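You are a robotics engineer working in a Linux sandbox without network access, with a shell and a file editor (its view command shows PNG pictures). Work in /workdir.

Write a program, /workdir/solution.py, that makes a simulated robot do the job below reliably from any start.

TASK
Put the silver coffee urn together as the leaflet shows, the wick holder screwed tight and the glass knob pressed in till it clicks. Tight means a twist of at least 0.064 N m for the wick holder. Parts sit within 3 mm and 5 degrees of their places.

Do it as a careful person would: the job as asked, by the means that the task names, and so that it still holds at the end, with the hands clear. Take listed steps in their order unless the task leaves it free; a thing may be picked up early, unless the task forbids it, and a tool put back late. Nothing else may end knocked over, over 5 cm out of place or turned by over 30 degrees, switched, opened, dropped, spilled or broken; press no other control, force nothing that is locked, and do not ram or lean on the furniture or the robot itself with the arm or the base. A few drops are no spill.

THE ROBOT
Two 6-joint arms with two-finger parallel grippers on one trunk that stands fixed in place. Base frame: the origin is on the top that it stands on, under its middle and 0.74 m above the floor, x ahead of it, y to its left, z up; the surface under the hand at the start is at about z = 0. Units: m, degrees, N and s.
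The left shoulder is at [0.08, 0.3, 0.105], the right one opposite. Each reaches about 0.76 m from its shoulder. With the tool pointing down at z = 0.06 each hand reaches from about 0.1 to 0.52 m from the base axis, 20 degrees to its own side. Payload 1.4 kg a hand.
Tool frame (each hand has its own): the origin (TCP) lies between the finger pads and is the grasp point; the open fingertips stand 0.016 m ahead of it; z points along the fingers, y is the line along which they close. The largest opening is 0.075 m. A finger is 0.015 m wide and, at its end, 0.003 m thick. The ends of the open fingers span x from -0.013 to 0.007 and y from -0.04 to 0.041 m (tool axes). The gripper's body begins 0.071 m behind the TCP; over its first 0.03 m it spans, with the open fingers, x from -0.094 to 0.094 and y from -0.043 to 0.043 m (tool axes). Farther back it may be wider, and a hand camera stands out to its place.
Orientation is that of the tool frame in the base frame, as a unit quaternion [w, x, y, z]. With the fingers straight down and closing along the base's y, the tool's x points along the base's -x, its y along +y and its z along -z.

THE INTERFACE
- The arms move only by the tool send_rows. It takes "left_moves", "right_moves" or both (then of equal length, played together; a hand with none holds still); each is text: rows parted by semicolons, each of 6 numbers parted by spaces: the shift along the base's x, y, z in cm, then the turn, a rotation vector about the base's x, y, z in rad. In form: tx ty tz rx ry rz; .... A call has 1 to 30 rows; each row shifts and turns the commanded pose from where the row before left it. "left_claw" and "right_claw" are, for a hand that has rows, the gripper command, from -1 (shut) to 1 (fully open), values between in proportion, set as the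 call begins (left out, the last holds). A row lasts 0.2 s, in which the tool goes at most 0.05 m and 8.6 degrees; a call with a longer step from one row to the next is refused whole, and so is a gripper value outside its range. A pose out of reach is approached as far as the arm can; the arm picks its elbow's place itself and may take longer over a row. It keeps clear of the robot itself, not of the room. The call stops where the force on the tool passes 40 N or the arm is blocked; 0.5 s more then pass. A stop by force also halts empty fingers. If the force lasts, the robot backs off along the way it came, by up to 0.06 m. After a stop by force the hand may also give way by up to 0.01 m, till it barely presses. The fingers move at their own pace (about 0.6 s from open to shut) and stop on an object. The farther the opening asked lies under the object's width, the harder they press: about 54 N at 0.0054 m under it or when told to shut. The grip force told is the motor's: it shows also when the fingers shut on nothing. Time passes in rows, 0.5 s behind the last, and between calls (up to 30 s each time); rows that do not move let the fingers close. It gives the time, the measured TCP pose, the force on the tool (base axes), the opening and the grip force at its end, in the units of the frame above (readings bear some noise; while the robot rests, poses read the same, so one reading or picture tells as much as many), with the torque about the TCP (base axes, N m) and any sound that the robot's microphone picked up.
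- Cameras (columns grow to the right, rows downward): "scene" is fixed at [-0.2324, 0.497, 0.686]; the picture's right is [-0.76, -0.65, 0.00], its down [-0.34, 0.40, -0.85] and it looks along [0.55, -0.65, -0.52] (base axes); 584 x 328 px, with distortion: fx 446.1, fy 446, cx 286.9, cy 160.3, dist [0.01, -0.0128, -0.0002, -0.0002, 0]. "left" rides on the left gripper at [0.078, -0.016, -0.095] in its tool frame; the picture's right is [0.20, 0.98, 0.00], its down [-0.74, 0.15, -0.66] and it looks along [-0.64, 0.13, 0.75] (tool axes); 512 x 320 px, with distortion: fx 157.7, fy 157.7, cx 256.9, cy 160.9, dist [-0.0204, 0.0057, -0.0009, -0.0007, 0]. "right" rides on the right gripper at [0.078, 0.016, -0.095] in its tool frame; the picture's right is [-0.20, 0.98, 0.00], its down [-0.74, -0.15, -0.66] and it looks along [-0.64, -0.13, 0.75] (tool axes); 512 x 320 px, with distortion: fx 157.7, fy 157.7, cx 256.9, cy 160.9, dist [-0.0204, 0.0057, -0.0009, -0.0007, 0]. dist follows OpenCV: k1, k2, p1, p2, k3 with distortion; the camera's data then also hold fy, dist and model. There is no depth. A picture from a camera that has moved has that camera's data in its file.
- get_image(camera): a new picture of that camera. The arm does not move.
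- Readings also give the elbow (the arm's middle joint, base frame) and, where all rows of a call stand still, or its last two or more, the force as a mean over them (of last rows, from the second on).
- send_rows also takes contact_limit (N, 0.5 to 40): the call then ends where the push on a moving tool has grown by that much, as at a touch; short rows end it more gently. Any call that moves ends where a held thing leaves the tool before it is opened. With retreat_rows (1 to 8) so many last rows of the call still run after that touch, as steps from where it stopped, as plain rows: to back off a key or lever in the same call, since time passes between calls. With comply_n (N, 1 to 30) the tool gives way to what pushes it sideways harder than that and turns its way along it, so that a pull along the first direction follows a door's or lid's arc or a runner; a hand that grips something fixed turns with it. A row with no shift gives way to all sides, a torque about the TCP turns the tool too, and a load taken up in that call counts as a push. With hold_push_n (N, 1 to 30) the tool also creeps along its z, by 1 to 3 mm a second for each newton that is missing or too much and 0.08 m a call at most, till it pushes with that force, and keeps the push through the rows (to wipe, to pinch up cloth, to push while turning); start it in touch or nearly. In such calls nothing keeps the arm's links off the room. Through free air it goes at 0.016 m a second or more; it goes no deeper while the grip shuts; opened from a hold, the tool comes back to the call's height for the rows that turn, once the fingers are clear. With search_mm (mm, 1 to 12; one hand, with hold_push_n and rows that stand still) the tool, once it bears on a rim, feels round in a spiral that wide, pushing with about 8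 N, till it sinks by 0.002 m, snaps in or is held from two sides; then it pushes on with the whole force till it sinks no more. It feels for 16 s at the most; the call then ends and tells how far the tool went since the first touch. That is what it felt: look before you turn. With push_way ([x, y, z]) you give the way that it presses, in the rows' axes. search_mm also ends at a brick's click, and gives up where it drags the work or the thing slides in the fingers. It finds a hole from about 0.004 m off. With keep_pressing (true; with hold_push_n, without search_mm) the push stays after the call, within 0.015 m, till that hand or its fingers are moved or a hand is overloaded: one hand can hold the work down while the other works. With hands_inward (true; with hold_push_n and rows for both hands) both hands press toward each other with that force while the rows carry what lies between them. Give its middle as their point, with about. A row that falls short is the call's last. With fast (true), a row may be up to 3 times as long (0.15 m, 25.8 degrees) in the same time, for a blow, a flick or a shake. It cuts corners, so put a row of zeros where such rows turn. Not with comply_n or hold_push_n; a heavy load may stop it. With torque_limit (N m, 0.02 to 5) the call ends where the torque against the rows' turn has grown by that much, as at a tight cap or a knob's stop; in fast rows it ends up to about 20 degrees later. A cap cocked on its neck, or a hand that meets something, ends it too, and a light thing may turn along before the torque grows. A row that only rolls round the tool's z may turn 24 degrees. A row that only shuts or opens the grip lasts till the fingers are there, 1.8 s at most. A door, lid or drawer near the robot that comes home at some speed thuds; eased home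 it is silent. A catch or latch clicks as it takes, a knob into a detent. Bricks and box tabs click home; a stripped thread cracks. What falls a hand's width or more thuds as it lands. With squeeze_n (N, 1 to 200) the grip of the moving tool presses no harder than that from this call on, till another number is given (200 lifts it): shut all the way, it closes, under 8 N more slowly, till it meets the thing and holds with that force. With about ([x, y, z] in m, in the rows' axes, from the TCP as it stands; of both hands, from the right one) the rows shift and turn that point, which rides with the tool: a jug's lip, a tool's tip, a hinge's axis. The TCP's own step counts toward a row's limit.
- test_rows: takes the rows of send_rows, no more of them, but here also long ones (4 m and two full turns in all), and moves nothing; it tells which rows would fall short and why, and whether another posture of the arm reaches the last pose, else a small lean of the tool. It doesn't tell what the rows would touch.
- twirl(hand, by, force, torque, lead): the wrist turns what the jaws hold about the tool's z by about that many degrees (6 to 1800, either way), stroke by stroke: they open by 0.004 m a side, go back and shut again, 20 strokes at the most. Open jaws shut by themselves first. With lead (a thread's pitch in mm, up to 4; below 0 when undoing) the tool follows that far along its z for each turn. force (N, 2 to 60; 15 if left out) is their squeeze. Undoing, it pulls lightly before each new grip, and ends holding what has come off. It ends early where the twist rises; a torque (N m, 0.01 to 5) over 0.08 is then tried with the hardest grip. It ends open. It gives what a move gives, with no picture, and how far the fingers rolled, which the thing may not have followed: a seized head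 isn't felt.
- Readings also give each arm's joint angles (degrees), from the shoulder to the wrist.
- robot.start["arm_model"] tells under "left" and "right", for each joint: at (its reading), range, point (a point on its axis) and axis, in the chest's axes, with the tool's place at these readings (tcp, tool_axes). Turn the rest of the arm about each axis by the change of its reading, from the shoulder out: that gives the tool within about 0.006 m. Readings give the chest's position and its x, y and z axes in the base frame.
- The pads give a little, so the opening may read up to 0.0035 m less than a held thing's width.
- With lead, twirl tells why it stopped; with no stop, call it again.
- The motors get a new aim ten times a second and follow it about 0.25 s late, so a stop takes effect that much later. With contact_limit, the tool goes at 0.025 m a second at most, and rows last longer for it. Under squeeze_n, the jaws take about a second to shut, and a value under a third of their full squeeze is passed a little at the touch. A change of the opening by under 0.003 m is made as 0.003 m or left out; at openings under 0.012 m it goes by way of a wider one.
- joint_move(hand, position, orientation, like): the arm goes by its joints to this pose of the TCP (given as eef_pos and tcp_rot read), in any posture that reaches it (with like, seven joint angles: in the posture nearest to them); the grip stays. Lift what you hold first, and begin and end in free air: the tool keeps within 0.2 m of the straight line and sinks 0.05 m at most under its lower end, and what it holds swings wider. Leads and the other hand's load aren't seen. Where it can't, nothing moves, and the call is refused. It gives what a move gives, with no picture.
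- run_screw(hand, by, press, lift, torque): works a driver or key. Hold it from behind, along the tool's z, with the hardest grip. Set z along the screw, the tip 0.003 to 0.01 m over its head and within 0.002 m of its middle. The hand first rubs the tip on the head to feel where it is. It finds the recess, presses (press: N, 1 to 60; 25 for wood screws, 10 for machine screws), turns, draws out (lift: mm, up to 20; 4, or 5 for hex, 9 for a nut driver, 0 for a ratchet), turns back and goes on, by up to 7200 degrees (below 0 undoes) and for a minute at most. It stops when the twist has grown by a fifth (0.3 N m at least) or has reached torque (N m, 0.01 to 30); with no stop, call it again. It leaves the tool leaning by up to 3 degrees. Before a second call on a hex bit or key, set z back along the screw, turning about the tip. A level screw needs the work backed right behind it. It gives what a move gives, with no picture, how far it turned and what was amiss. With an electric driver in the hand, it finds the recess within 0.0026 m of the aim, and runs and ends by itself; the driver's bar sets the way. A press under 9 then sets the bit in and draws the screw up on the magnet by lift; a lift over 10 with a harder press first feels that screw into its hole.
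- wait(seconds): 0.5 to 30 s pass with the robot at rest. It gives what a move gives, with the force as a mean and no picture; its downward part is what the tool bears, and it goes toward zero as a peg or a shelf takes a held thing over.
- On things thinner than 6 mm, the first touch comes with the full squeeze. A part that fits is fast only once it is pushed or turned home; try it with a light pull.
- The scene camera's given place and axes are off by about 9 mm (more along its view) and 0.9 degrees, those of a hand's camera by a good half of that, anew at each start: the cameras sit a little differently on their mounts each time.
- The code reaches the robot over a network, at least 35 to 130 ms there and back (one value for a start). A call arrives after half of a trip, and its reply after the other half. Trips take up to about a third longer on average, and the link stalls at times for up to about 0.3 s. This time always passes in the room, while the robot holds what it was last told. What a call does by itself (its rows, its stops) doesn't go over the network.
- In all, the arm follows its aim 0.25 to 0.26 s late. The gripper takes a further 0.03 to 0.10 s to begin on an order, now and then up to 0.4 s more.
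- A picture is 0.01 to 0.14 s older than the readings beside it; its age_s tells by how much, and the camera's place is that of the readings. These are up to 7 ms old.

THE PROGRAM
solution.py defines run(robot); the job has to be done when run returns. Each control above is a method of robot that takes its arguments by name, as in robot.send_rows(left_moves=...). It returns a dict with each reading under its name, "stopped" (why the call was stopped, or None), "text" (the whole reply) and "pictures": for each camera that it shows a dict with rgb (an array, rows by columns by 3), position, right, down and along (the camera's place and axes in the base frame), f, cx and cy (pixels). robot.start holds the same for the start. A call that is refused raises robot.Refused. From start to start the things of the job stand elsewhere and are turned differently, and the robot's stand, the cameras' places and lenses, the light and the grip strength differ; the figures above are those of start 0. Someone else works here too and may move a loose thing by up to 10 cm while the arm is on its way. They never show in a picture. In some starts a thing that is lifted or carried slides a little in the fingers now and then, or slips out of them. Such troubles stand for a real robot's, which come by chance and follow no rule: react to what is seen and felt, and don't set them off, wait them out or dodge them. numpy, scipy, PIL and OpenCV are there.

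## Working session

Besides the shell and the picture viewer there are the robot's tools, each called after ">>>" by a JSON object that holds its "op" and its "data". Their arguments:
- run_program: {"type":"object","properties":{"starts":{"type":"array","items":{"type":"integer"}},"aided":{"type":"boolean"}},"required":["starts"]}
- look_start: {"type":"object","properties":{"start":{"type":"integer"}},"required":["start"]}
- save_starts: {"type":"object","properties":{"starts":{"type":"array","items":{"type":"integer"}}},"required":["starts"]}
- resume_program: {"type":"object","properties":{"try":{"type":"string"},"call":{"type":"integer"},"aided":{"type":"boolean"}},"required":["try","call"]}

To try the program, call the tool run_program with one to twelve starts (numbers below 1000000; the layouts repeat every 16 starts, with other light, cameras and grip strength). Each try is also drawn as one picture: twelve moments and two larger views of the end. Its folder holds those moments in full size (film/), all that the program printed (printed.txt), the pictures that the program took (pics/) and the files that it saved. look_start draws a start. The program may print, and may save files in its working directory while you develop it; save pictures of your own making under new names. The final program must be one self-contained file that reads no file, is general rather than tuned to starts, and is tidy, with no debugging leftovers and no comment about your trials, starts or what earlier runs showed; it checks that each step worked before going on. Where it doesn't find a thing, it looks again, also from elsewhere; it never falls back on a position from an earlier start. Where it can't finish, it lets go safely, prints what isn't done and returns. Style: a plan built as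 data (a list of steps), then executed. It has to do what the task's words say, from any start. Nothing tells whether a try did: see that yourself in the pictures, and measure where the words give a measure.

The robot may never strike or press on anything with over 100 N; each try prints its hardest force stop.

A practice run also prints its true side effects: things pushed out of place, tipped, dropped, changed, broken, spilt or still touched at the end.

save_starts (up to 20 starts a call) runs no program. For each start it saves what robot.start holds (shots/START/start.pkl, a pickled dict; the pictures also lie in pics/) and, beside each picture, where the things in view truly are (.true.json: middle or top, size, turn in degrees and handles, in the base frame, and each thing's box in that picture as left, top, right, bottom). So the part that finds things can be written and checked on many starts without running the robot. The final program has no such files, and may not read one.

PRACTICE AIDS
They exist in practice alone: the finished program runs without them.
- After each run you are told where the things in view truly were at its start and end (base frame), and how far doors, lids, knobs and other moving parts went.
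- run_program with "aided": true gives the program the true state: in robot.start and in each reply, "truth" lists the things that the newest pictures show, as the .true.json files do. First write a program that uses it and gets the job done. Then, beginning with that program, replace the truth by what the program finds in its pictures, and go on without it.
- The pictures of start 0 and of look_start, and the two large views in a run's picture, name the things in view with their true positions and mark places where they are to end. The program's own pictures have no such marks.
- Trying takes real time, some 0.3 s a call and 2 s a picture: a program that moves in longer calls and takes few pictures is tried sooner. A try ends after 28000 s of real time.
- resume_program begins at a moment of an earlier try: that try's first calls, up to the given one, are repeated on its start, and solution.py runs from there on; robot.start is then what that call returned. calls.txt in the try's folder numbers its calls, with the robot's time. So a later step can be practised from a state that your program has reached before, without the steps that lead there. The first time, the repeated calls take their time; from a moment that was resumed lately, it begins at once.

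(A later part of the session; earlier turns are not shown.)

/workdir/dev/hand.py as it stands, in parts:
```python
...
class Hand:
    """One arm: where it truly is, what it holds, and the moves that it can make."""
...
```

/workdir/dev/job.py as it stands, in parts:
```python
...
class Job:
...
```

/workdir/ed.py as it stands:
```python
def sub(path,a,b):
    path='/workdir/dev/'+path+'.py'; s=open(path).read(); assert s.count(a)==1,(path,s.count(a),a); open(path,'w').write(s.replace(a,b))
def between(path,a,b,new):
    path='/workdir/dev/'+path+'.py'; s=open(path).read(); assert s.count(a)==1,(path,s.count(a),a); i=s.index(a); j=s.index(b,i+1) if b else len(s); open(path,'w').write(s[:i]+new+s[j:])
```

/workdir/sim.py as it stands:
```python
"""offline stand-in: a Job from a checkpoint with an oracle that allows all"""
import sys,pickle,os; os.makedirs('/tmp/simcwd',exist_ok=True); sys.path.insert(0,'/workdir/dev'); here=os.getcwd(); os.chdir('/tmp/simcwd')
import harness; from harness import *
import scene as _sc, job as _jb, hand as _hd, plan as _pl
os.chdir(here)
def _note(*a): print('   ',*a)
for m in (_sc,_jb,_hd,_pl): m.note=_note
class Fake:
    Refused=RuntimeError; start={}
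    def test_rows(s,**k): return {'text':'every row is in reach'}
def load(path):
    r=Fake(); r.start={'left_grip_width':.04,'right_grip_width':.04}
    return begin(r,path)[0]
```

>>> {"op": "run_program", "data": {"starts": [42,43,44,45,46,47,48,49,50,52,55,56], "aided": true}}

```text
start 42: the program ran to its end; ended at 838 s after 896 calls; force stops 0; side effects: none; picture: runs/021_start42/film.png
truly, at the start (base frame, m): urn plinth middle [0.224, -0.343, 0.007], turned 86.0 degrees; spirit burner middle [0.204, -0.154, 0.023], turned -139.0 degrees; urn stand middle [0.22, -0.048, 0.039], turned -83.0 degrees; urn pot middle [0.329, -0.07, 0.052], turned -173.0 degrees; pump stem middle [0.371, -0.654, 0.053], turned 105.0 degrees; coffee basket middle [0.23, -0.479, 0.024], turned 5.0 degrees; spreader plate middle [0.245, -0.567, 0.015], turned -90.0 degrees; urn lid middle [0.346, -0.489, 0.025], turned 115.0 degrees; wick holder middle [0.332, -0.164, 0.019], turned 79.0 degrees; glass knob middle [0.241, -0.645, 0.022], turned -98.0 degrees; red napkin middle [0.315, 0.264, 0.022], its own corners [[0.302, 0.245, 0.001], [0.382, 0.198, 0.009], [0.361, 0.274, 0.041], [0.213, 0.362, 0.001]], 22% lying open; gallery rail middle [0.57, 0.316, 0.021], turned 0.0 degrees; gallery rail middle [0.57, 0.273, 0.021], turned 0.0 degrees; gallery rail middle [0.57, 0.359, 0.021], turned 0.0 degrees; gallery rail middle [0.57, 0.23, 0.021], turned 0.0 degrees; basket board middle [0.305, -0.545, 0.004], turned -90.0 degrees
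truly, at the end (base frame, m): urn plinth middle [0.224, -0.343, 0.007], turned 86.0 degrees; spirit burner middle [0.224, -0.343, 0.023], turned 66.0 degrees; urn stand middle [0.221, -0.048, 0.039], turned -83.0 degrees; urn pot middle [0.33, -0.08, 0.052], turned -133.0 degrees; pump stem middle [0.371, -0.654, 0.053], turned 105.0 degrees; coffee basket middle [0.23, -0.479, 0.024], turned 5.0 degrees; spreader plate middle [0.245, -0.567, 0.015], turned -90.0 degrees; urn lid middle [0.347, -0.491, 0.025], turned 115.0 degrees; wick holder middle [0.333, -0.164, 0.019], turned 79.0 degrees; glass knob middle [0.288, -0.604, 0.022], turned -33.0 degrees; basket board middle [0.305, -0.545, 0.004], turned -90.0 degrees; red napkin middle [0.315, 0.264, 0.022], its own corners [[0.302, 0.245, 0.001], [0.382, 0.198, 0.009], [0.361, 0.274, 0.041], [0.213, 0.362, 0.001]], 22% lying open; sailboat t-shirt middle [0.296, -0.897, 0.032], its own corners (two of the hem, then the upper outer ends) [[0.3, -0.976, 0.001], [0.292, -0.904, 0.001], [0.394, -0.848, 0.001], [0.219, -0.952, 0.001]], the middle of its top edge [0.318, -0.813, 0.005], 21% lying open; folded t-shirt middle [0.565, -0.76, 0.031], turned 91.0 degrees; folded t-shirt middle [0.555, -0.764, 0.01], turned 89.0 degrees; gallery rail middle [0.57, 0.359, 0.021], turned 0.0 degrees
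place burner: the right hand can't set the burner down
place wick holder: the wick holder is not where it was
place wick holder: the wick holder is not where it was
place wick holder: the wick holder is not where it was
place wick holder: the wick holder is not where it was
place wick holder: there is no way to take the wick holder
place wick holder: the wick holder is not where it was

start 43: the program ran to its end; ended at 1436 s after 1229 calls; force stops 0; side effects: none; picture: runs/021_start43/film.png
truly, at the start (base frame, m): urn plinth middle [0.222, 0.019, 0.007], turned -90.0 degrees; spirit burner middle [0.208, 0.195, 0.023], turned -38.0 degrees; urn stand middle [0.194, 0.369, 0.036], turned 174.0 degrees; urn pot middle [0.36, 0.286, 0.052], turned -180.0 degrees; pump stem middle [0.381, -0.276, 0.053], turned 85.0 degrees; coffee basket middle [0.252, -0.134, 0.024], turned -136.0 degrees; spreader plate middle [0.216, -0.24, 0.015], turned 85.0 degrees; urn lid middle [0.355, -0.135, 0.025], turned -90.0 degrees; wick holder middle [0.29, 0.153, 0.019], turned -126.0 degrees; glass knob middle [0.323, -0.259, 0.022], turned -62.0 degrees; pot board middle [0.305, 0.265, 0.004], turned -90.0 degrees; basket board middle [0.305, -0.195, 0.004], turned -90.0 degrees; folded t-shirt middle [0.565, -0.41, 0.031], turned 91.0 degrees; folded t-shirt middle [0.555, -0.414, 0.01], turned 89.0 degrees; napkin holder middle [0.558, 0.42, 0.011], turned -90.0 degrees; sailboat t-shirt middle [0.296, -0.547, 0.032], its own corners (two of the hem, then the upper outer ends) [[0.3, -0.626, 0.001], [0.292, -0.554, 0.001], [0.394, -0.498, 0.001], [0.219, -0.602, 0.001]], the middle of its top edge [0.318, -0.463, 0.005], 21% lying open
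truly, at the end (base frame, m): urn plinth middle [0.222, 0.019, 0.007], turned -91.0 degrees; spirit burner middle [0.222, 0.02, 0.023], turned -91.0 degrees; urn stand middle [0.222, 0.018, 0.039], turned 35.0 degrees; urn pot middle [0.235, 0.026, 0.107], turned 122.0 degrees; pump stem middle [0.221, 0.019, 0.112], turned 150.0 degrees; coffee basket middle [0.221, 0.019, 0.125], turned -74.0 degrees; spreader plate middle [0.221, 0.019, 0.148], turned 115.0 degrees; urn lid middle [0.221, 0.018, 0.162], turned -50.0 degrees; wick holder middle [0.222, 0.02, 0.04], turned 146.0 degrees; glass knob middle [0.314, -0.1, 0.022], turned -35.0 degrees; basket board middle [0.305, -0.195, 0.004], turned -90.0 degrees; pot board middle [0.305, 0.265, 0.004], turned -90.0 degrees; urn leaflet middle [0.585, -0.007, 0.133], turned -92.0 degrees; red napkin middle [0.315, 0.614, 0.022], its own corners [[0.302, 0.595, 0.001], [0.382, 0.548, 0.009], [0.361, 0.624, 0.041], [0.213, 0.712, 0.001]], 22% lying open; napkin holder middle [0.558, 0.42, 0.011], turned -90.0 degrees; folded t-shirt middle [0.565, -0.41, 0.031], turned 91.0 degrees
the wick holder is tight: 0.17 N m after 800 degrees

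start 44: the program ran to its end; ended at 1121 s after 1202 calls; force stops 0; side effects: none; picture: runs/021_start44/film.png
truly, at the start (base frame, m): urn plinth middle [0.232, 0.083, 0.007], turned -75.0 degrees; spirit burner middle [0.221, 0.216, 0.023], turned -171.0 degrees; urn stand middle [0.214, 0.387, 0.039], turned -77.0 degrees; urn pot middle [0.325, 0.375, 0.052], turned -167.0 degrees; pump stem middle [0.37, -0.23, 0.053], turned -90.0 degrees; coffee basket middle [0.245, -0.07, 0.024], turned -90.0 degrees; spreader plate middle [0.196, -0.174, 0.014], turned -172.0 degrees; urn lid middle [0.349, -0.13, 0.025], turned -180.0 degrees; wick holder middle [0.288, 0.233, 0.019], turned 113.0 degrees; glass knob middle [0.127, -0.226, 0.014], turned -125.0 degrees; pot board middle [0.276, 0.341, 0.004], turned -77.0 degrees; folded t-shirt middle [0.565, -0.36, 0.031], turned 91.0 degrees; folded t-shirt middle [0.555, -0.364, 0.01], turned 89.0 degrees; basket board middle [0.305, -0.145, 0.004], turned -90.0 degrees; sailboat t-shirt middle [0.296, -0.497, 0.032], its own corners (two of the hem, then the upper outer ends) [[0.3, -0.576, 0.001], [0.292, -0.504, 0.001], [0.394, -0.448, 0.001], [0.219, -0.552, 0.001]], the middle of its top edge [0.318, -0.413, 0.005], 21% lying open; napkin holder middle [0.558, 0.47, 0.011], turned -90.0 degrees
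truly, at the end (base frame, m): urn plinth middle [0.232, 0.083, 0.007], turned -75.0 degrees; spirit burner middle [0.232, 0.083, 0.023], turned 117.0 degrees; urn stand middle [0.232, 0.084, 0.039], turned -148.0 degrees; urn pot middle [0.246, 0.093, 0.107], turned 120.0 degrees; pump stem middle [0.233, 0.084, 0.112], turned -27.0 degrees; coffee basket middle [0.234, 0.085, 0.125], turned -69.0 degrees; spreader plate middle [0.233, 0.085, 0.148], turned 160.0 degrees; urn lid middle [0.232, 0.084, 0.162], turned -138.0 degrees; wick holder middle [0.232, 0.083, 0.04], turned 52.0 degrees; glass knob middle [0.26, -0.091, 0.022], turned -126.0 degrees; basket board middle [0.305, -0.145, 0.004], turned -90.0 degrees; pot board middle [0.276, 0.341, 0.004], turned -77.0 degrees; urn leaflet middle [0.531, 0.038, 0.133], turned -91.0 degrees; red napkin middle [0.315, 0.664, 0.022], its own corners [[0.302, 0.645, 0.001], [0.382, 0.598, 0.009], [0.361, 0.674, 0.041], [0.213, 0.762, 0.001]], 22% lying open; napkin holder middle [0.558, 0.47, 0.011], turned -90.0 degrees; sailboat t-shirt middle [0.296, -0.494, 0.025], its own corners (two of the hem, then the upper outer ends) [[0.301, -0.576, 0.001], [0.293, -0.504, 0.001], [0.395, -0.448, 0.001], [0.219, -0.552, 0.001]], the middle of its top edge [0.325, -0.409, 0.004], 21% lying open
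the wick holder is tight: 0.14 N m after 780 degrees

start 45: the program ran to its end; ended at 1011 s after 1385 calls; force stops 0; side effects: urn knob is still touched; picture: runs/021_start45/film.png
truly, at the start (base frame, m): urn plinth middle [0.268, 0.09, 0.007], turned -8.0 degrees; spirit burner middle [0.152, 0.23, 0.023], turned 65.0 degrees; urn stand middle [0.205, 0.373, 0.039], turned -90.0 degrees; urn pot middle [0.31, 0.336, 0.052], turned -180.0 degrees; pump stem middle [0.167, -0.126, 0.053], turned -9.0 degrees; coffee basket middle [0.162, -0.051, 0.024], turned -63.0 degrees; spreader plate middle [0.144, -0.22, 0.014], turned -10.0 degrees; urn lid middle [0.276, -0.147, 0.025], turned 95.0 degrees; wick holder middle [0.298, 0.243, 0.019], turned -64.0 degrees; glass knob middle [0.272, -0.23, 0.022], turned -38.0 degrees; folded t-shirt middle [0.515, -0.36, 0.031], turned 91.0 degrees; folded t-shirt middle [0.505, -0.364, 0.01], turned 89.0 degrees; pot board middle [0.255, 0.315, 0.004], turned -90.0 degrees; napkin holder middle [0.508, 0.47, 0.011], turned -90.0 degrees; basket board middle [0.251, -0.154, 0.004], turned -88.0 degrees; sailboat t-shirt middle [0.246, -0.497, 0.032], its own corners (two of the hem, then the upper outer ends) [[0.25, -0.576, 0.001], [0.242, -0.504, 0.001], [0.344, -0.448, 0.001], [0.169, -0.552, 0.001]], the middle of its top edge [0.268, -0.413, 0.005], 21% lying open
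truly, at the end (base frame, m): urn plinth middle [0.268, 0.09, 0.007], turned -8.0 degrees; spirit burner middle [0.268, 0.09, 0.023], turned -44.0 degrees; urn stand middle [0.268, 0.09, 0.039], turned -141.0 degrees; urn pot middle [0.281, 0.099, 0.107], turned 126.0 degrees; pump stem middle [0.268, 0.09, 0.112], turned 7.0 degrees; coffee basket middle [0.268, 0.09, 0.125], turned -79.0 degrees; spreader plate middle [0.144, -0.22, 0.014], turned -10.0 degrees; urn lid middle [0.199, -0.087, 0.025], turned 95.0 degrees; wick holder middle [0.268, 0.09, 0.04], turned -66.0 degrees; glass knob middle [0.413, -0.495, 0.043], turned -63.0 degrees; sailboat t-shirt middle [0.246, -0.495, 0.027], its own corners (two of the hem, then the upper outer ends) [[0.25, -0.576, 0.001], [0.244, -0.503, 0.001], [0.344, -0.448, 0.001], [0.169, -0.552, 0.001]], the middle of its top edge [0.274, -0.411, 0.005], 21% lying open; folded t-shirt middle [0.505, -0.364, 0.01], turned 89.0 degrees; pot board middle [0.255, 0.315, 0.004], turned -90.0 degrees; folded t-shirt middle [0.515, -0.36, 0.031], turned 91.0 degrees; napkin holder middle [0.508, 0.47, 0.011], turned -90.0 degrees; red napkin middle [0.265, 0.664, 0.022], its own corners [[0.252, 0.645, 0.001], [0.332, 0.598, 0.009], [0.311, 0.674, 0.041], [0.163, 0.762, 0.001]], 22% lying open
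place burner: there is no way to take the burner
place wick holder: the wick holder is not where it was
the wick holder is tight: 0.22 N m after 780 degrees
place spreader: there is no way to take the spreader
place spreader: there is no way to take the spreader
place spreader: there is no way to take the spreader
place spreader: there is no way to take the spreader
place spreader: there is no way to take the spreader
place spreader: there is no way to take the spreader

start 46: the program ran to its end; ended at 1129 s after 1131 calls; force stops 0; side effects: none; picture: runs/021_start46/film.png
truly, at the start (base frame, m): urn plinth middle [0.267, 0.103, 0.007], turned -91.0 degrees; urn stand middle [0.197, 0.36, 0.039], turned 96.0 degrees; urn pot middle [0.353, 0.341, 0.052], turned 179.0 degrees; pump stem middle [0.227, -0.255, 0.053], turned -8.0 degrees; coffee basket middle [0.188, -0.042, 0.022], turned 8.0 degrees; spreader plate middle [0.245, -0.167, 0.015], turned -90.0 degrees; urn lid middle [0.334, -0.059, 0.025], turned 162.0 degrees; wick holder middle [0.337, 0.209, 0.019], turned 138.0 degrees; glass knob middle [0.309, -0.165, 0.022], turned -51.0 degrees; pot board middle [0.297, 0.321, 0.004], turned -91.0 degrees; folded t-shirt middle [0.565, -0.36, 0.031], turned 91.0 degrees; folded t-shirt middle [0.555, -0.364, 0.01], turned 89.0 degrees; basket board middle [0.305, -0.145, 0.004], turned -90.0 degrees; sailboat t-shirt middle [0.296, -0.497, 0.032], its own corners (two of the hem, then the upper outer ends) [[0.3, -0.576, 0.001], [0.292, -0.504, 0.001], [0.394, -0.448, 0.001], [0.219, -0.552, 0.001]], the middle of its top edge [0.318, -0.413, 0.005], 21% lying open; urn leaflet middle [0.565, 0.102, 0.133], turned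 -85.0 degrees; napkin holder middle [0.558, 0.47, 0.011], turned -90.0 degrees
truly, at the end (base frame, m): urn plinth middle [0.267, 0.103, 0.007], turned -91.0 degrees; spirit burner middle [0.267, 0.103, 0.023], turned -85.0 degrees; urn stand middle [0.267, 0.102, 0.039], turned 61.0 degrees; urn pot middle [0.276, 0.115, 0.107], turned 145.0 degrees; pump stem middle [0.267, 0.102, 0.112], turned 74.0 degrees; coffee basket middle [0.267, 0.102, 0.125], turned -7.0 degrees; spreader plate middle [0.267, 0.102, 0.148], turned -52.0 degrees; glass knob middle [0.27, -0.198, 0.022], turned 139.0 degrees; basket board middle [0.305, -0.145, 0.004], turned -90.0 degrees; pot board middle [0.297, 0.321, 0.004], turned -91.0 degrees; sailboat t-shirt middle [0.296, -0.497, 0.032], its own corners (two of the hem, then the upper outer ends) [[0.3, -0.576, 0.001], [0.292, -0.504, 0.001], [0.394, -0.448, 0.001], [0.219, -0.552, 0.001]], the middle of its top edge [0.318, -0.413, 0.005], 21% lying open; red napkin middle [0.315, 0.664, 0.022], its own corners [[0.302, 0.645, 0.001], [0.382, 0.598, 0.009], [0.361, 0.674, 0.041], [0.213, 0.762, 0.001]], 22% lying open; folded t-shirt middle [0.565, -0.36, 0.031], turned 91.0 degrees; folded t-shirt middle [0.555, -0.364, 0.01], turned 89.0 degrees; napkin holder middle [0.558, 0.47, 0.011], turned -90.0 degrees; urn leaflet middle [0.565, 0.102, 0.133], turned -85.0 degrees
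the wick holder is tight: 0.14 N m after 800 degrees

start 47: the program ran to its end; ended at 1533 s after 1525 calls; force stops 0; side effects: none; picture: runs/021_start47/film.png
truly, at the start (base frame, m): urn plinth middle [0.272, 0.085, 0.007], turned -176.0 degrees; spirit burner middle [0.219, 0.216, 0.023], turned 100.0 degrees; urn stand middle [0.233, 0.364, 0.039], turned -93.0 degrees; urn pot middle [0.335, 0.321, 0.052], turned 177.0 degrees; pump stem middle [0.301, -0.232, 0.053], turned -90.0 degrees; coffee basket middle [0.234, -0.088, 0.024], turned -81.0 degrees; spreader plate middle [0.214, -0.231, 0.015], turned -21.0 degrees; urn lid middle [0.355, -0.085, 0.025], turned -90.0 degrees; wick holder middle [0.322, 0.233, 0.019], turned 17.0 degrees; glass knob middle [0.4, -0.172, 0.022], turned 142.0 degrees; pot board middle [0.279, 0.303, 0.004], turned -93.0 degrees; folded t-shirt middle [0.565, -0.36, 0.031], turned 91.0 degrees; folded t-shirt middle [0.555, -0.364, 0.01], turned 89.0 degrees; basket board middle [0.305, -0.145, 0.004], turned -90.0 degrees; sailboat t-shirt middle [0.296, -0.497, 0.032], its own corners (two of the hem, then the upper outer ends) [[0.3, -0.576, 0.001], [0.292, -0.504, 0.001], [0.394, -0.448, 0.001], [0.219, -0.552, 0.001]], the middle of its top edge [0.318, -0.413, 0.005], 21% lying open; napkin holder middle [0.558, 0.47, 0.011], turned -90.0 degrees
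truly, at the end (base frame, m): urn plinth middle [0.272, 0.085, 0.007], turned -176.0 degrees; spirit burner middle [0.273, 0.084, 0.023], turned 62.0 degrees; urn stand middle [0.272, 0.085, 0.039], turned -142.0 degrees; urn pot middle [0.284, 0.096, 0.107], turned 133.0 degrees; pump stem middle [0.272, 0.085, 0.112], turned -42.0 degrees; coffee basket middle [0.181, -0.084, 0.021], turned -61.0 degrees; spreader plate middle [0.215, -0.23, 0.015], turned -21.0 degrees; urn lid middle [0.36, -0.085, 0.025], turned -92.0 degrees; wick holder middle [0.273, 0.084, 0.04], turned 25.0 degrees; glass knob middle [0.337, -0.137, 0.022], turned -20.0 degrees; basket board middle [0.306, -0.144, 0.004], turned -90.0 degrees; pot board middle [0.279, 0.303, 0.004], turned -93.0 degrees; urn leaflet middle [0.573, -0.001, 0.133], turned -99.0 degrees; folded t-shirt middle [0.565, -0.36, 0.031], turned 91.0 degrees; folded t-shirt middle [0.555, -0.364, 0.01], turned 89.0 degrees; red napkin middle [0.315, 0.664, 0.022], its own corners [[0.302, 0.645, 0.001], [0.382, 0.598, 0.009], [0.361, 0.674, 0.041], [0.213, 0.762, 0.001]], 22% lying open
place burner: the burner doesn't sit right
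place burner: there is no way to take the burner
place wick holder: the wick holder is not where it was
place wick holder: the wick holder is not where it was
the wick holder is tight: 0.13 N m after 780 degrees
place stem: the stem doesn't sit right
place stem: the stem can't be made out
place stem: the stem can't be made out
place stem: the stem can't be made out
place stem: the stem is not to be seen
place stem: the stem can't be made out

start 48: the program ran to its end; ended at 1182 s after 1131 calls; force stops 0; side effects: none; picture: runs/021_start48/film.png
truly, at the start (base frame, m): urn plinth middle [0.275, -0.305, 0.007], turned -84.0 degrees; spirit burner middle [0.354, -0.181, 0.023], turned 178.0 degrees; urn stand middle [0.229, -0.038, 0.039], turned -82.0 degrees; urn pot middle [0.338, -0.06, 0.052], turned -172.0 degrees; pump stem middle [0.317, -0.656, 0.053], turned 57.0 degrees; coffee basket middle [0.206, -0.429, 0.024], turned -108.0 degrees; spreader plate middle [0.196, -0.568, 0.014], turned -47.0 degrees; urn lid middle [0.355, -0.485, 0.025], turned -90.0 degrees; wick holder middle [0.286, -0.202, 0.019], turned -72.0 degrees; glass knob middle [0.291, -0.571, 0.022], turned 28.0 degrees; red napkin middle [0.315, 0.264, 0.022], its own corners [[0.302, 0.245, 0.001], [0.382, 0.198, 0.009], [0.361, 0.274, 0.041], [0.213, 0.362, 0.001]], 22% lying open; gallery rail middle [0.57, 0.316, 0.021], turned 0.0 degrees; gallery rail middle [0.57, 0.273, 0.021], turned 0.0 degrees; gallery rail middle [0.57, 0.359, 0.021], turned 0.0 degrees; gallery rail middle [0.57, 0.23, 0.021], turned 0.0 degrees; basket board middle [0.305, -0.545, 0.004], turned -90.0 degrees
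truly, at the end (base frame, m): urn plinth middle [0.275, -0.305, 0.007], turned -84.0 degrees; spirit burner middle [0.276, -0.305, 0.023], turned 37.0 degrees; urn stand middle [0.276, -0.305, 0.039], turned -152.0 degrees; urn pot middle [0.291, -0.298, 0.107], turned 115.0 degrees; urn lid middle [0.277, -0.305, 0.162], turned -64.0 degrees; wick holder middle [0.276, -0.305, 0.04], turned -132.0 degrees; glass knob middle [0.351, -0.507, 0.022], turned -108.0 degrees; basket board middle [0.305, -0.545, 0.004], turned -90.0 degrees; red napkin middle [0.315, 0.264, 0.022], its own corners [[0.302, 0.245, 0.001], [0.382, 0.198, 0.009], [0.361, 0.274, 0.041], [0.213, 0.362, 0.001]], 22% lying open; urn leaflet middle [0.582, -0.316, 0.133], turned -91.0 degrees; folded t-shirt middle [0.565, -0.76, 0.031], turned 91.0 degrees; folded t-shirt middle [0.555, -0.764, 0.01], turned 89.0 degrees; gallery rail middle [0.57, 0.359, 0.021], turned 0.0 degrees; gallery rail middle [0.57, 0.316, 0.021], turned 0.0 degrees; gallery rail middle [0.57, 0.273, 0.021], turned 0.0 degrees; gallery rail middle [0.57, 0.23, 0.021], turned 0.0 degrees
the wick holder is tight: 0.14 N m after 780 degrees

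start 49: the program ran to its end; ended at 1114 s after 1100 calls; force stops 0; side effects: none; picture: runs/021_start49/film.png
truly, at the start (base frame, m): urn plinth middle [0.328, 0.085, 0.007], turned 3.0 degrees; spirit burner middle [0.228, 0.255, 0.023], turned 95.0 degrees; urn stand middle [0.193, 0.436, 0.036], turned -33.0 degrees; urn pot middle [0.36, 0.336, 0.052], turned -180.0 degrees; pump stem middle [0.395, -0.173, 0.053], turned -54.0 degrees; coffee basket middle [0.258, -0.053, 0.024], turned -157.0 degrees; spreader plate middle [0.296, -0.251, 0.015], turned -16.0 degrees; urn lid middle [0.355, -0.085, 0.025], turned -90.0 degrees; wick holder middle [0.384, 0.244, 0.019], turned -62.0 degrees; glass knob middle [0.203, -0.239, 0.022], turned 139.0 degrees; pot board middle [0.305, 0.315, 0.004], turned -90.0 degrees; folded t-shirt middle [0.565, -0.36, 0.031], turned 91.0 degrees; folded t-shirt middle [0.555, -0.364, 0.01], turned 89.0 degrees; basket board middle [0.305, -0.145, 0.004], turned -90.0 degrees; sailboat t-shirt middle [0.296, -0.497, 0.032], its own corners (two of the hem, then the upper outer ends) [[0.3, -0.576, 0.001], [0.292, -0.504, 0.001], [0.394, -0.448, 0.001], [0.219, -0.552, 0.001]], the middle of its top edge [0.318, -0.413, 0.005], 21% lying open; napkin holder middle [0.558, 0.47, 0.011], turned -90.0 degrees
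truly, at the end (base frame, m): urn plinth middle [0.328, 0.085, 0.007], turned 3.0 degrees; spirit burner middle [0.328, 0.084, 0.023], turned 36.0 degrees; urn stand middle [0.328, 0.086, 0.039], turned -117.0 degrees; urn pot middle [0.336, 0.1, 0.107], turned 154.0 degrees; pump stem middle [0.33, 0.085, 0.112], turned -22.0 degrees; coffee basket middle [0.33, 0.085, 0.125], turned -142.0 degrees; spreader plate middle [0.33, 0.086, 0.148], turned 39.0 degrees; urn lid middle [0.329, 0.086, 0.162], turned -74.0 degrees; glass knob middle [0.345, -0.169, 0.022], turned -10.0 degrees; basket board middle [0.305, -0.145, 0.004], turned -90.0 degrees; pot board middle [0.305, 0.315, 0.004], turned -90.0 degrees; folded t-shirt middle [0.565, -0.36, 0.031], turned 91.0 degrees; folded t-shirt middle [0.555, -0.364, 0.01], turned 89.0 degrees; urn leaflet middle [0.584, 0.021, 0.133], turned -95.0 degrees; sailboat t-shirt middle [0.296, -0.497, 0.032], its own corners (two of the hem, then the upper outer ends) [[0.3, -0.576, 0.001], [0.292, -0.504, 0.001], [0.394, -0.448, 0.001], [0.219, -0.552, 0.001]], the middle of its top edge [0.318, -0.413, 0.005], 21% lying open; red napkin middle [0.315, 0.664, 0.022], its own corners [[0.302, 0.645, 0.001], [0.382, 0.598, 0.009], [0.361, 0.674, 0.041], [0.213, 0.762, 0.001]], 22% lying open
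the wick holder is tight: 0.14 N m after 800 degrees

start 50: the program ran to its end; ended at 1200 s after 1128 calls; force stops 0; side effects: none; picture: runs/021_start50/film.png
truly, at the start (base frame, m): urn plinth middle [0.216, 0.036, 0.007], turned 178.0 degrees; spirit burner middle [0.225, 0.213, 0.023], turned 136.0 degrees; urn stand middle [0.188, 0.374, 0.036], turned 91.0 degrees; urn pot middle [0.35, 0.289, 0.052], turned 180.0 degrees; pump stem middle [0.362, -0.224, 0.053], turned 26.0 degrees; coffee basket middle [0.344, -0.302, 0.024], turned 68.0 degrees; spreader plate middle [0.245, -0.217, 0.015], turned -90.0 degrees; urn lid middle [0.343, -0.121, 0.025], turned 96.0 degrees; wick holder middle [0.217, 0.284, 0.019], turned 162.0 degrees; glass knob middle [0.253, -0.292, 0.022], turned -147.0 degrees; pot board middle [0.294, 0.267, 0.004], turned -90.0 degrees; basket board middle [0.305, -0.195, 0.004], turned -90.0 degrees; folded t-shirt middle [0.565, -0.41, 0.031], turned 91.0 degrees; folded t-shirt middle [0.555, -0.414, 0.01], turned 89.0 degrees; napkin holder middle [0.558, 0.42, 0.011], turned -90.0 degrees; sailboat t-shirt middle [0.296, -0.547, 0.032], its own corners (two of the hem, then the upper outer ends) [[0.3, -0.626, 0.001], [0.292, -0.554, 0.001], [0.394, -0.498, 0.001], [0.219, -0.602, 0.001]], the middle of its top edge [0.318, -0.463, 0.005], 21% lying open
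truly, at the end (base frame, m): urn plinth middle [0.216, 0.036, 0.007], turned 178.0 degrees; spirit burner middle [0.215, 0.036, 0.023], turned 69.0 degrees; urn stand middle [0.215, 0.036, 0.039], turned -24.0 degrees; urn pot middle [0.223, 0.051, 0.107], turned 149.0 degrees; pump stem middle [0.215, 0.037, 0.112], turned 70.0 degrees; coffee basket middle [0.215, 0.037, 0.125], turned 134.0 degrees; spreader plate middle [0.215, 0.037, 0.148], turned -41.0 degrees; urn lid middle [0.214, 0.038, 0.162], turned 126.0 degrees; glass knob middle [0.275, -0.208, 0.022], turned -143.0 degrees; basket board middle [0.305, -0.193, 0.004], turned -90.0 degrees; pot board middle [0.294, 0.267, 0.004], turned -90.0 degrees; red napkin middle [0.315, 0.614, 0.022], its own corners [[0.302, 0.595, 0.001], [0.382, 0.548, 0.009], [0.361, 0.624, 0.041], [0.213, 0.712, 0.001]], 22% lying open; sailboat t-shirt middle [0.296, -0.547, 0.032], its own corners (two of the hem, then the upper outer ends) [[0.3, -0.626, 0.001], [0.292, -0.554, 0.001], [0.394, -0.498, 0.001], [0.219, -0.602, 0.001]], the middle of its top edge [0.318, -0.463, 0.005], 21% lying open; urn leaflet middle [0.56, -0.01, 0.133], turned -95.0 degrees; napkin holder middle [0.558, 0.42, 0.011], turned -90.0 degrees; folded t-shirt middle [0.565, -0.41, 0.031], turned 91.0 degrees
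the wick holder is tight: 0.15 N m after 780 degrees

start 52: the program ran to its end; ended at 1371 s after 1592 calls; force stops 0; side effects: none; picture: runs/021_start52/film.png
truly, at the start (base frame, m): urn plinth middle [0.265, 0.085, 0.007], turned -90.0 degrees; spirit burner middle [0.205, 0.199, 0.023], turned 123.0 degrees; urn stand middle [0.187, 0.409, 0.036], turned 21.0 degrees; urn pot middle [0.36, 0.336, 0.052], turned -180.0 degrees; pump stem middle [0.399, -0.185, 0.053], turned -32.0 degrees; coffee basket middle [0.257, -0.041, 0.024], turned -24.0 degrees; spreader plate middle [0.211, -0.227, 0.015], turned -71.0 degrees; urn lid middle [0.355, -0.085, 0.025], turned -90.0 degrees; wick holder middle [0.225, 0.273, 0.019], turned -47.0 degrees; glass knob middle [0.282, -0.189, 0.022], turned -111.0 degrees; pot board middle [0.305, 0.315, 0.004], turned -90.0 degrees; folded t-shirt middle [0.565, -0.36, 0.031], turned 91.0 degrees; folded t-shirt middle [0.555, -0.364, 0.01], turned 89.0 degrees; basket board middle [0.305, -0.145, 0.004], turned -90.0 degrees; sailboat t-shirt middle [0.296, -0.497, 0.032], its own corners (two of the hem, then the upper outer ends) [[0.3, -0.576, 0.001], [0.292, -0.504, 0.001], [0.394, -0.448, 0.001], [0.219, -0.552, 0.001]], the middle of its top edge [0.318, -0.413, 0.005], 21% lying open; napkin holder middle [0.558, 0.47, 0.011], turned -90.0 degrees
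truly, at the end (base frame, m): urn plinth middle [0.265, 0.085, 0.007], turned -90.0 degrees; spirit burner middle [0.265, 0.084, 0.023], turned 63.0 degrees; urn stand middle [0.264, 0.085, 0.039], turned -74.0 degrees; urn pot middle [0.279, 0.091, 0.107], turned 110.0 degrees; coffee basket middle [0.265, 0.085, 0.125], turned -30.0 degrees; spreader plate middle [0.271, -0.211, 0.015], turned 40.0 degrees; urn lid middle [0.355, -0.085, 0.025], turned -90.0 degrees; glass knob middle [0.109, 0.302, 0.013], turned -70.0 degrees; pot board middle [0.305, 0.315, 0.004], turned -90.0 degrees; sailboat t-shirt middle [0.296, -0.497, 0.032], its own corners (two of the hem, then the upper outer ends) [[0.3, -0.576, 0.001], [0.292, -0.504, 0.001], [0.394, -0.448, 0.001], [0.219, -0.552, 0.001]], the middle of its top edge [0.318, -0.413, 0.005], 21% lying open; basket board middle [0.305, -0.145, 0.004], turned -90.0 degrees; folded t-shirt middle [0.565, -0.36, 0.031], turned 91.0 degrees; folded t-shirt middle [0.555, -0.364, 0.01], turned 89.0 degrees; red napkin middle [0.315, 0.664, 0.022], its own corners [[0.302, 0.645, 0.001], [0.382, 0.598, 0.009], [0.361, 0.674, 0.041], [0.213, 0.762, 0.001]], 22% lying open; napkin holder middle [0.558, 0.47, 0.011], turned -90.0 degrees
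place burner: the left arm has stopped: stopped in row 3 (left hand): the held thing left the tool; the commanded pose is now the measured one
the wick holder is tight: 0.14 N m after 780 degrees
place spreader: the right arm has stopped: stopped in row 6 (right hand): the held thing left the tool; the commanded pose is now the measured one
place spreader: the spreader is not to be seen
place spreader: the spreader can't be made out
place spreader: the spreader is not to be seen
place spreader: the spreader can't be made out
place spreader: the spreader can't be made out

start 55: the program ran to its end; ended at 794 s after 739 calls; force stops 1, the hardest at 65 N; side effects: none; picture: runs/021_start55/film.png
truly, at the start (base frame, m): urn plinth middle [0.318, 0.09, 0.007], turned -166.0 degrees; spirit burner middle [0.189, 0.207, 0.02], turned 107.0 degrees; urn stand middle [0.255, 0.373, 0.039], turned -90.0 degrees; urn pot middle [0.36, 0.336, 0.052], turned -180.0 degrees; pump stem middle [0.36, -0.165, 0.053], turned 26.0 degrees; coffee basket middle [0.239, -0.052, 0.024], turned 159.0 degrees; spreader plate middle [0.204, -0.159, 0.015], turned -54.0 degrees; urn lid middle [0.343, -0.07, 0.025], turned 88.0 degrees; wick holder middle [0.358, 0.228, 0.019], turned -98.0 degrees; glass knob middle [0.296, -0.21, 0.022], turned 28.0 degrees; pot board middle [0.305, 0.315, 0.004], turned -90.0 degrees; folded t-shirt middle [0.565, -0.36, 0.031], turned 91.0 degrees; folded t-shirt middle [0.555, -0.364, 0.01], turned 89.0 degrees; basket board middle [0.305, -0.145, 0.004], turned -90.0 degrees; sailboat t-shirt middle [0.296, -0.497, 0.032], its own corners (two of the hem, then the upper outer ends) [[0.3, -0.576, 0.001], [0.292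, -0.504, 0.001], [0.394, -0.448, 0.001], [0.219, -0.552, 0.001]], the middle of its top edge [0.318, -0.413, 0.005], 21% lying open; napkin holder middle [0.558, 0.47, 0.011], turned -90.0 degrees
truly, at the end (base frame, m): urn plinth middle [0.318, 0.09, 0.007], turned -166.0 degrees; spirit burner middle [0.318, 0.09, 0.023], turned 156.0 degrees; urn stand middle [0.255, 0.373, 0.039], turned -90.0 degrees; urn pot middle [0.36, 0.336, 0.052], turned -180.0 degrees; pump stem middle [0.353, -0.177, 0.053], turned -8.0 degrees; coffee basket middle [0.239, -0.052, 0.024], turned 159.0 degrees; spreader plate middle [0.192, -0.16, 0.013], turned -69.0 degrees; urn lid middle [0.343, -0.07, 0.025], turned 88.0 degrees; wick holder middle [0.358, 0.228, 0.019], turned -98.0 degrees; glass knob middle [0.359, -0.148, 0.022], turned 86.0 degrees; basket board middle [0.305, -0.145, 0.004], turned -90.0 degrees; pot board middle [0.305, 0.315, 0.004], turned -90.0 degrees; urn leaflet middle [0.567, 0.052, 0.133], turned -90.0 degrees; folded t-shirt middle [0.565, -0.36, 0.031], turned 91.0 degrees; folded t-shirt middle [0.555, -0.364, 0.01], turned 89.0 degrees; red napkin middle [0.315, 0.664, 0.022], its own corners [[0.302, 0.645, 0.001], [0.382, 0.598, 0.009], [0.361, 0.674, 0.041], [0.213, 0.762, 0.001]], 22% lying open
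place burner: the burner doesn't sit right
place wick holder: the wick holder is not where it was
place wick holder: the wick holder is not where it was
place wick holder: the wick holder is not where it was
place wick holder: the wick holder is not where it was
place wick holder: the wick holder is not where it was
place wick holder: the wick holder is not where it was

start 56: the program ran to its end; ended at 1225 s after 1109 calls; force stops 0; side effects: none; picture: runs/021_start56/film.png
truly, at the start (base frame, m): urn plinth middle [0.219, 0.085, 0.007], turned -142.0 degrees; spirit burner middle [0.258, 0.241, 0.023], turned 94.0 degrees; urn stand middle [0.192, 0.4, 0.037], turned 76.0 degrees; urn pot middle [0.353, 0.338, 0.052], turned -179.0 degrees; pump stem middle [0.203, -0.233, 0.053], turned 83.0 degrees; coffee basket middle [0.204, -0.064, 0.024], turned 106.0 degrees; spreader plate middle [0.367, -0.226, 0.015], turned 81.0 degrees; urn lid middle [0.329, -0.073, 0.025], turned -117.0 degrees; wick holder middle [0.367, 0.213, 0.019], turned -74.0 degrees; glass knob middle [0.239, -0.145, 0.022], turned -32.0 degrees; pot board middle [0.298, 0.316, 0.004], turned -89.0 degrees; folded t-shirt middle [0.565, -0.36, 0.031], turned 91.0 degrees; folded t-shirt middle [0.555, -0.364, 0.01], turned 89.0 degrees; basket board middle [0.305, -0.145, 0.004], turned -90.0 degrees; sailboat t-shirt middle [0.296, -0.497, 0.032], its own corners (two of the hem, then the upper outer ends) [[0.3, -0.576, 0.001], [0.292, -0.504, 0.001], [0.394, -0.448, 0.001], [0.219, -0.552, 0.001]], the middle of its top edge [0.318, -0.413, 0.005], 21% lying open; napkin holder middle [0.558, 0.47, 0.011], turned -90.0 degrees
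truly, at the end (base frame, m): urn plinth middle [0.218, 0.086, 0.007], turned -143.0 degrees; spirit burner middle [0.218, 0.085, 0.023], turned 45.0 degrees; urn stand middle [0.209, 0.086, 0.042], turned -46.0 degrees; urn pot middle [0.215, 0.099, 0.111], turned 137.0 degrees; pump stem middle [0.204, 0.087, 0.115], turned 143.0 degrees; spreader plate middle [0.201, 0.087, 0.151], turned 137.0 degrees; urn lid middle [0.199, 0.088, 0.165], turned -91.0 degrees; wick holder middle [0.218, 0.085, 0.04], turned -93.0 degrees; glass knob middle [0.284, -0.118, 0.022], turned -100.0 degrees; basket board middle [0.305, -0.145, 0.004], turned -90.0 degrees; pot board middle [0.298, 0.316, 0.004], turned -89.0 degrees; urn leaflet middle [0.549, 0.011, 0.133], turned -85.0 degrees; red napkin middle [0.315, 0.664, 0.022], its own corners [[0.302, 0.645, 0.001], [0.382, 0.598, 0.009], [0.361, 0.674, 0.041], [0.213, 0.762, 0.001]], 22% lying open; napkin holder middle [0.558, 0.47, 0.011], turned -90.0 degrees; folded t-shirt middle [0.565, -0.36, 0.031], turned 91.0 degrees; folded t-shirt middle [0.555, -0.364, 0.01], turned 89.0 degrees
the wick holder is tight: 0.16 N m after 780 degrees
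```

```bash
cd /workdir
cat > lg.sh <<'EOF'
#!/bin/bash
# lg.sh RUN lo hi [width]: log lines with call numbers in range, without gap lines
awk -v lo=$2 -v hi=$3 '{c=substr($1,2)+0} c>=lo && c<=hi' runs/$1/log.txt | grep -v -e '^\[[0-9]* [0-9]*s\]  *gap' -e CHECKPOINT | cut -c1-${4:-200}
EOF
chmod +x lg.sh; for s in 42 45 47 52 55; do echo == $s; grep -e TROUBLE runs/021_start$s/log.txt | cut -c1-70 | head -5; done; ./lg.sh 021_start55 0 260 190 | grep -v search | head -48
```

```text
== 42
[220 155s] TROUBLE place burner the right hand can't set the burner do
[414 273s] TROUBLE place wick holder the wick holder is not where it w
[446 300s] TROUBLE place wick holder the wick holder is not where it w
[478 327s] TROUBLE place wick holder the wick holder is not where it w
[512 354s] TROUBLE place wick holder the wick holder is not where it w
== 45
[260 110s] TROUBLE place burner there is no way to take the burner
[385 213s] TROUBLE place wick holder the wick holder is not where it w
[825 658s] TROUBLE place spreader there is no way to take the spreader
[888 668s] TROUBLE place spreader there is no way to take the spreader
[911 684s] TROUBLE place spreader there is no way to take the spreader
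== 47
[215 152s] TROUBLE place burner the burner doesn't sit right
[224 157s] TROUBLE place burner there is no way to take the burner
[267 185s] TROUBLE place wick holder the wick holder is not where it w
[305 210s] TROUBLE place wick holder the wick holder is not where it w
[664 633s] TROUBLE place stem the stem doesn't sit right
== 52
[194 123s] TROUBLE place burner the left arm has stopped: stopped in r
[768 655s] TROUBLE place spreader the right arm has stopped: stopped i
[1017 890s] TROUBLE place spreader the spreader is not to be seen
[1122 992s] TROUBLE place spreader the spreader can't be made out
[1261 1109s] TROUBLE place spreader the spreader is not to be seen
== 55
[185 159s] TROUBLE place burner the burner doesn't sit right
[252 228s] TROUBLE place wick holder the wick holder is not where it w
[276 252s] TROUBLE place wick holder the wick holder is not where it w
[300 276s] TROUBLE place wick holder the wick holder is not where it w
[324 300s] TROUBLE place wick holder the wick holder is not where it w
[76 72s] calibrated {'left': 20420, 'right': 17262}
[76 72s]  plinth [316.4 88.6 3.7] tilt 1.9 true@76 [318. 90. 7.] yaw -166.0 tilt 0
[76 72s]  pot [361.8 317.4 48. ] tilt 1.4 true@76 [360. 336. 52.] yaw -180.0 tilt 0
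[76 72s]  stand [258.1 372. 36.7] tilt 0.7 true@76 [255. 373. 39.] yaw -90.0 tilt 0
[76 72s]  lid [339.5 -71.5 22.2] tilt 1.2 true@76 [343. -70. 25.] yaw 88.0 tilt 0
[76 72s]  basket [235.7 -52.4 22.9] tilt 1.8 true@76 [239. -52. 24.] yaw 159.0 tilt 0
[76 72s]  spreader [ 199.3 -158.7 14.5] tilt 1.1 true@76 [ 204. -159. 15.] yaw -54.0 tilt 0
[76 72s]  burner [188.4 206.5 21.4] tilt 14.2 true@76 [189. 207. 20.] yaw 107.0 tilt 16
[76 72s]  stem [ 355.8 -166.9 52.4] tilt 1.5 true@76 [ 360. -165. 53.] yaw 26.0 tilt 0
[76 72s]  wick holder [358.2 225.4 15.7] tilt 2.2 true@76 [358. 228. 19.] yaw -98.0 tilt 0
[76 72s]  knob [ 291.2 -210.6 20.8] tilt 8.8 true@76 [ 296. -210. 22.] yaw 28.0 tilt 0
[88 108s] inspect burner score 0.46 [59. 29.] at [193.1 207.3 5.7] tilt 15.8 moved [ 1.1 1.5 -1.1] [ 5.2 -2. -6.5] true@88 [189. 207. 20.] yaw 107.0 tilt 16
[154 108s] grasp burner left [-38.9 -13.8 138.9 52.7 7.7 16.4] pitch 10
[160 125s] hover burner score 0.52 [52.] at [193.2 207.1 5.8] tilt 16.0 moved [ 0.1 -0.2 0.1] [-0.4 -0.2 -0.1] true@160 [189. 207. 20.] yaw 107.0 tilt 16
[164 132s] held burner score 0.59 [59.] at [-4.3 0.1 24.9] tilt 171.1 moved [-0.8 0.1 1.2] [0.7 1.3 0.1] 
[165 132s] placing burner 2.94 [-32.5 31.2 89.1 67.4 -4.6 35.5]
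[168 134s] held burner score 0.67 [67.] at [-4.2 0.3 25. ] tilt 170.2 moved [0.1 0.2 0.1] [-0.5 -1. -0.1] 
[168 134s] base plinth score 0.64 [64.] at [315.4 89.8 -3.3] tilt 1.1 moved [-0.8 1.2 -0. ] [ 0.7 -1. -0. ] true@168 [318. 90. 7.] yaw -166.0 tilt 0
[170 138s] held burner score 0.63 [63.] at [-4.2 0.4 24.6] tilt 169.6 moved [-0. 0.1 -0.4] [-0.2 -0.6 -0. ] 
[170 138s] base plinth score 0.68 [68.] at [315.2 89.3 -3.3] tilt 1.1 moved [-0.1 -0.4 0. ] [ 0.7 -0.9 -0. ] true@170 [318. 90. 7.] yaw -166.0 tilt 0
[174 150s] LEFT burner [0. 0. 0.] 0.2
[185 159s] inspect burner score 0.51 [54. 42.] at [316.6 88.4 4.6] tilt 9.2 moved [ 1.2 -0.8 -0.7] [-0.6 -9.1 10.7] true@185 [317. 90. 23.] yaw 134.0 tilt 0
[185 159s] SEAT burner [-1.6 -0.9 -0.3] tilt 11.1 true@185 [317. 90. 23.] yaw 134.0 tilt 0 | true@185 [318. 90. 7.] yaw -166.0 tilt 0
[185 159s] TROUBLE place burner the burner doesn't sit right
[186 159s]   true@186 [317. 90. 23.] yaw 134.0 tilt 0
[194 165s] inspect burner score 0.47 [39. 51.] at [316.2 88.6 4.7] tilt 8.2 moved [-0.4 0.2 0. ] [-0.4 0.9 7.2] true@194 [317. 90. 23.] yaw 134.0 tilt 0
[194 165s] SEAT burner [-1.7 -0.9 -0.2] tilt 10.1 true@194 [317. 90. 23.] yaw 134.0 tilt 0 | true@194 [318. 90. 7.] yaw -166.0 tilt 0
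[202 165s] grasp burner left [-36.1 21.6 101. 55.3 2.4 37.4] pitch 5
[206 172s] hover burner score 0.56 [56.] at [316.6 88.4 4.3] tilt 8.1 moved [ 0.4 -0.2 -0.4] [0.1 0.1 0. ] true@206 [317. 90. 23.] yaw 134.0 tilt 0
[211 181s] held burner score 0.49 [49.] at [-1.7 -0.2 24.5] tilt 170.9 moved [ 0.5 -0.2 0.3] [ 1.2 14. -0. ] 
[212 181s] placing burner 4.07 [-37.6 17.4 106. 53.1 8.4 60.5]
[215 183s] held burner score 0.56 [56.] at [-2.1 0.1 24.6] tilt 170.8 moved [-0.4 0.4 0.2] [-0.1 0.1 0. ] 
[215 183s] base plinth score 0.67 [67.] at [317. 89.4 -3.3] tilt 1.3 moved [ 1.9 0.2 -0. ] [ 0.7 -0.8 -0. ] true@215 [318. 90. 7.] yaw -166.0 tilt 0
[217 187s] held burner score 0.59 [59.] at [-2.2 0.1 24.9] tilt 170.6 moved [-0.1 -0.1 0.2] [-0.3 0.2 0.1] 
[217 187s] base plinth score 0.68 [68.] at [316. 89.1 -3.2] tilt 1.2 moved [-0.8 -0.2 0.1] [ 0.8 -0.9 -0. ] true@217 [318. 90. 7.] yaw -166.0 tilt 0
[221 199s] LEFT burner [0. 0. 0.] 0.8
[232 208s] inspect burner score 0.47 [47. 43.] at [316.8 88. 4.8] tilt 1.8 moved [-0.9 -0.7 -1.1] [ 1. 2.1 10.5] true@232 [318. 90. 23.] yaw 156.0 tilt 0
[232 208s] SEAT burner [ 0.6 -1.2 0. ] tilt 0.7 true@232 [318. 90. 23.] yaw 156.0 tilt 0 | true@232 [318. 90. 7.] yaw -166.0 tilt 0
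[242 217s] inspect wick holder score 0.64 [58. 61.] at [357.8 225.2 5.2] tilt 1.0 moved [-0.2 0. 0. ] [ 1. -0.8 -1.1] true@242 [358. 228. 19.] yaw -98.0 tilt 0
[246 217s] grasp wick holder left [-21.3 13.5 113.4 53.9 -0.6 -85.1] pitch 0
[252 228s] hover wick holder score 0.00 [0.] at [357.8 225.2 5.2] tilt 1.0 moved [0. 0. 0.] [0. 0. 0.] true@252 [358. 228. 19.] yaw -98.0 tilt 0
[252 228s] TROUBLE place wick holder the wick holder is not where it was
[253 228s]   true@253 [358. 228. 19.] yaw -98.0 tilt 0
 File "solution.py", line 1687, in run
 job.perform(action, name); checkpoint(job, action + ' ' + name)
 ~~~~~~~~~~~^^^^^^^^^^^^^^
 File "solution.py", line 1569, in perform
 raise Trouble(f"{ATTEMPTS} attempts have failed")
```

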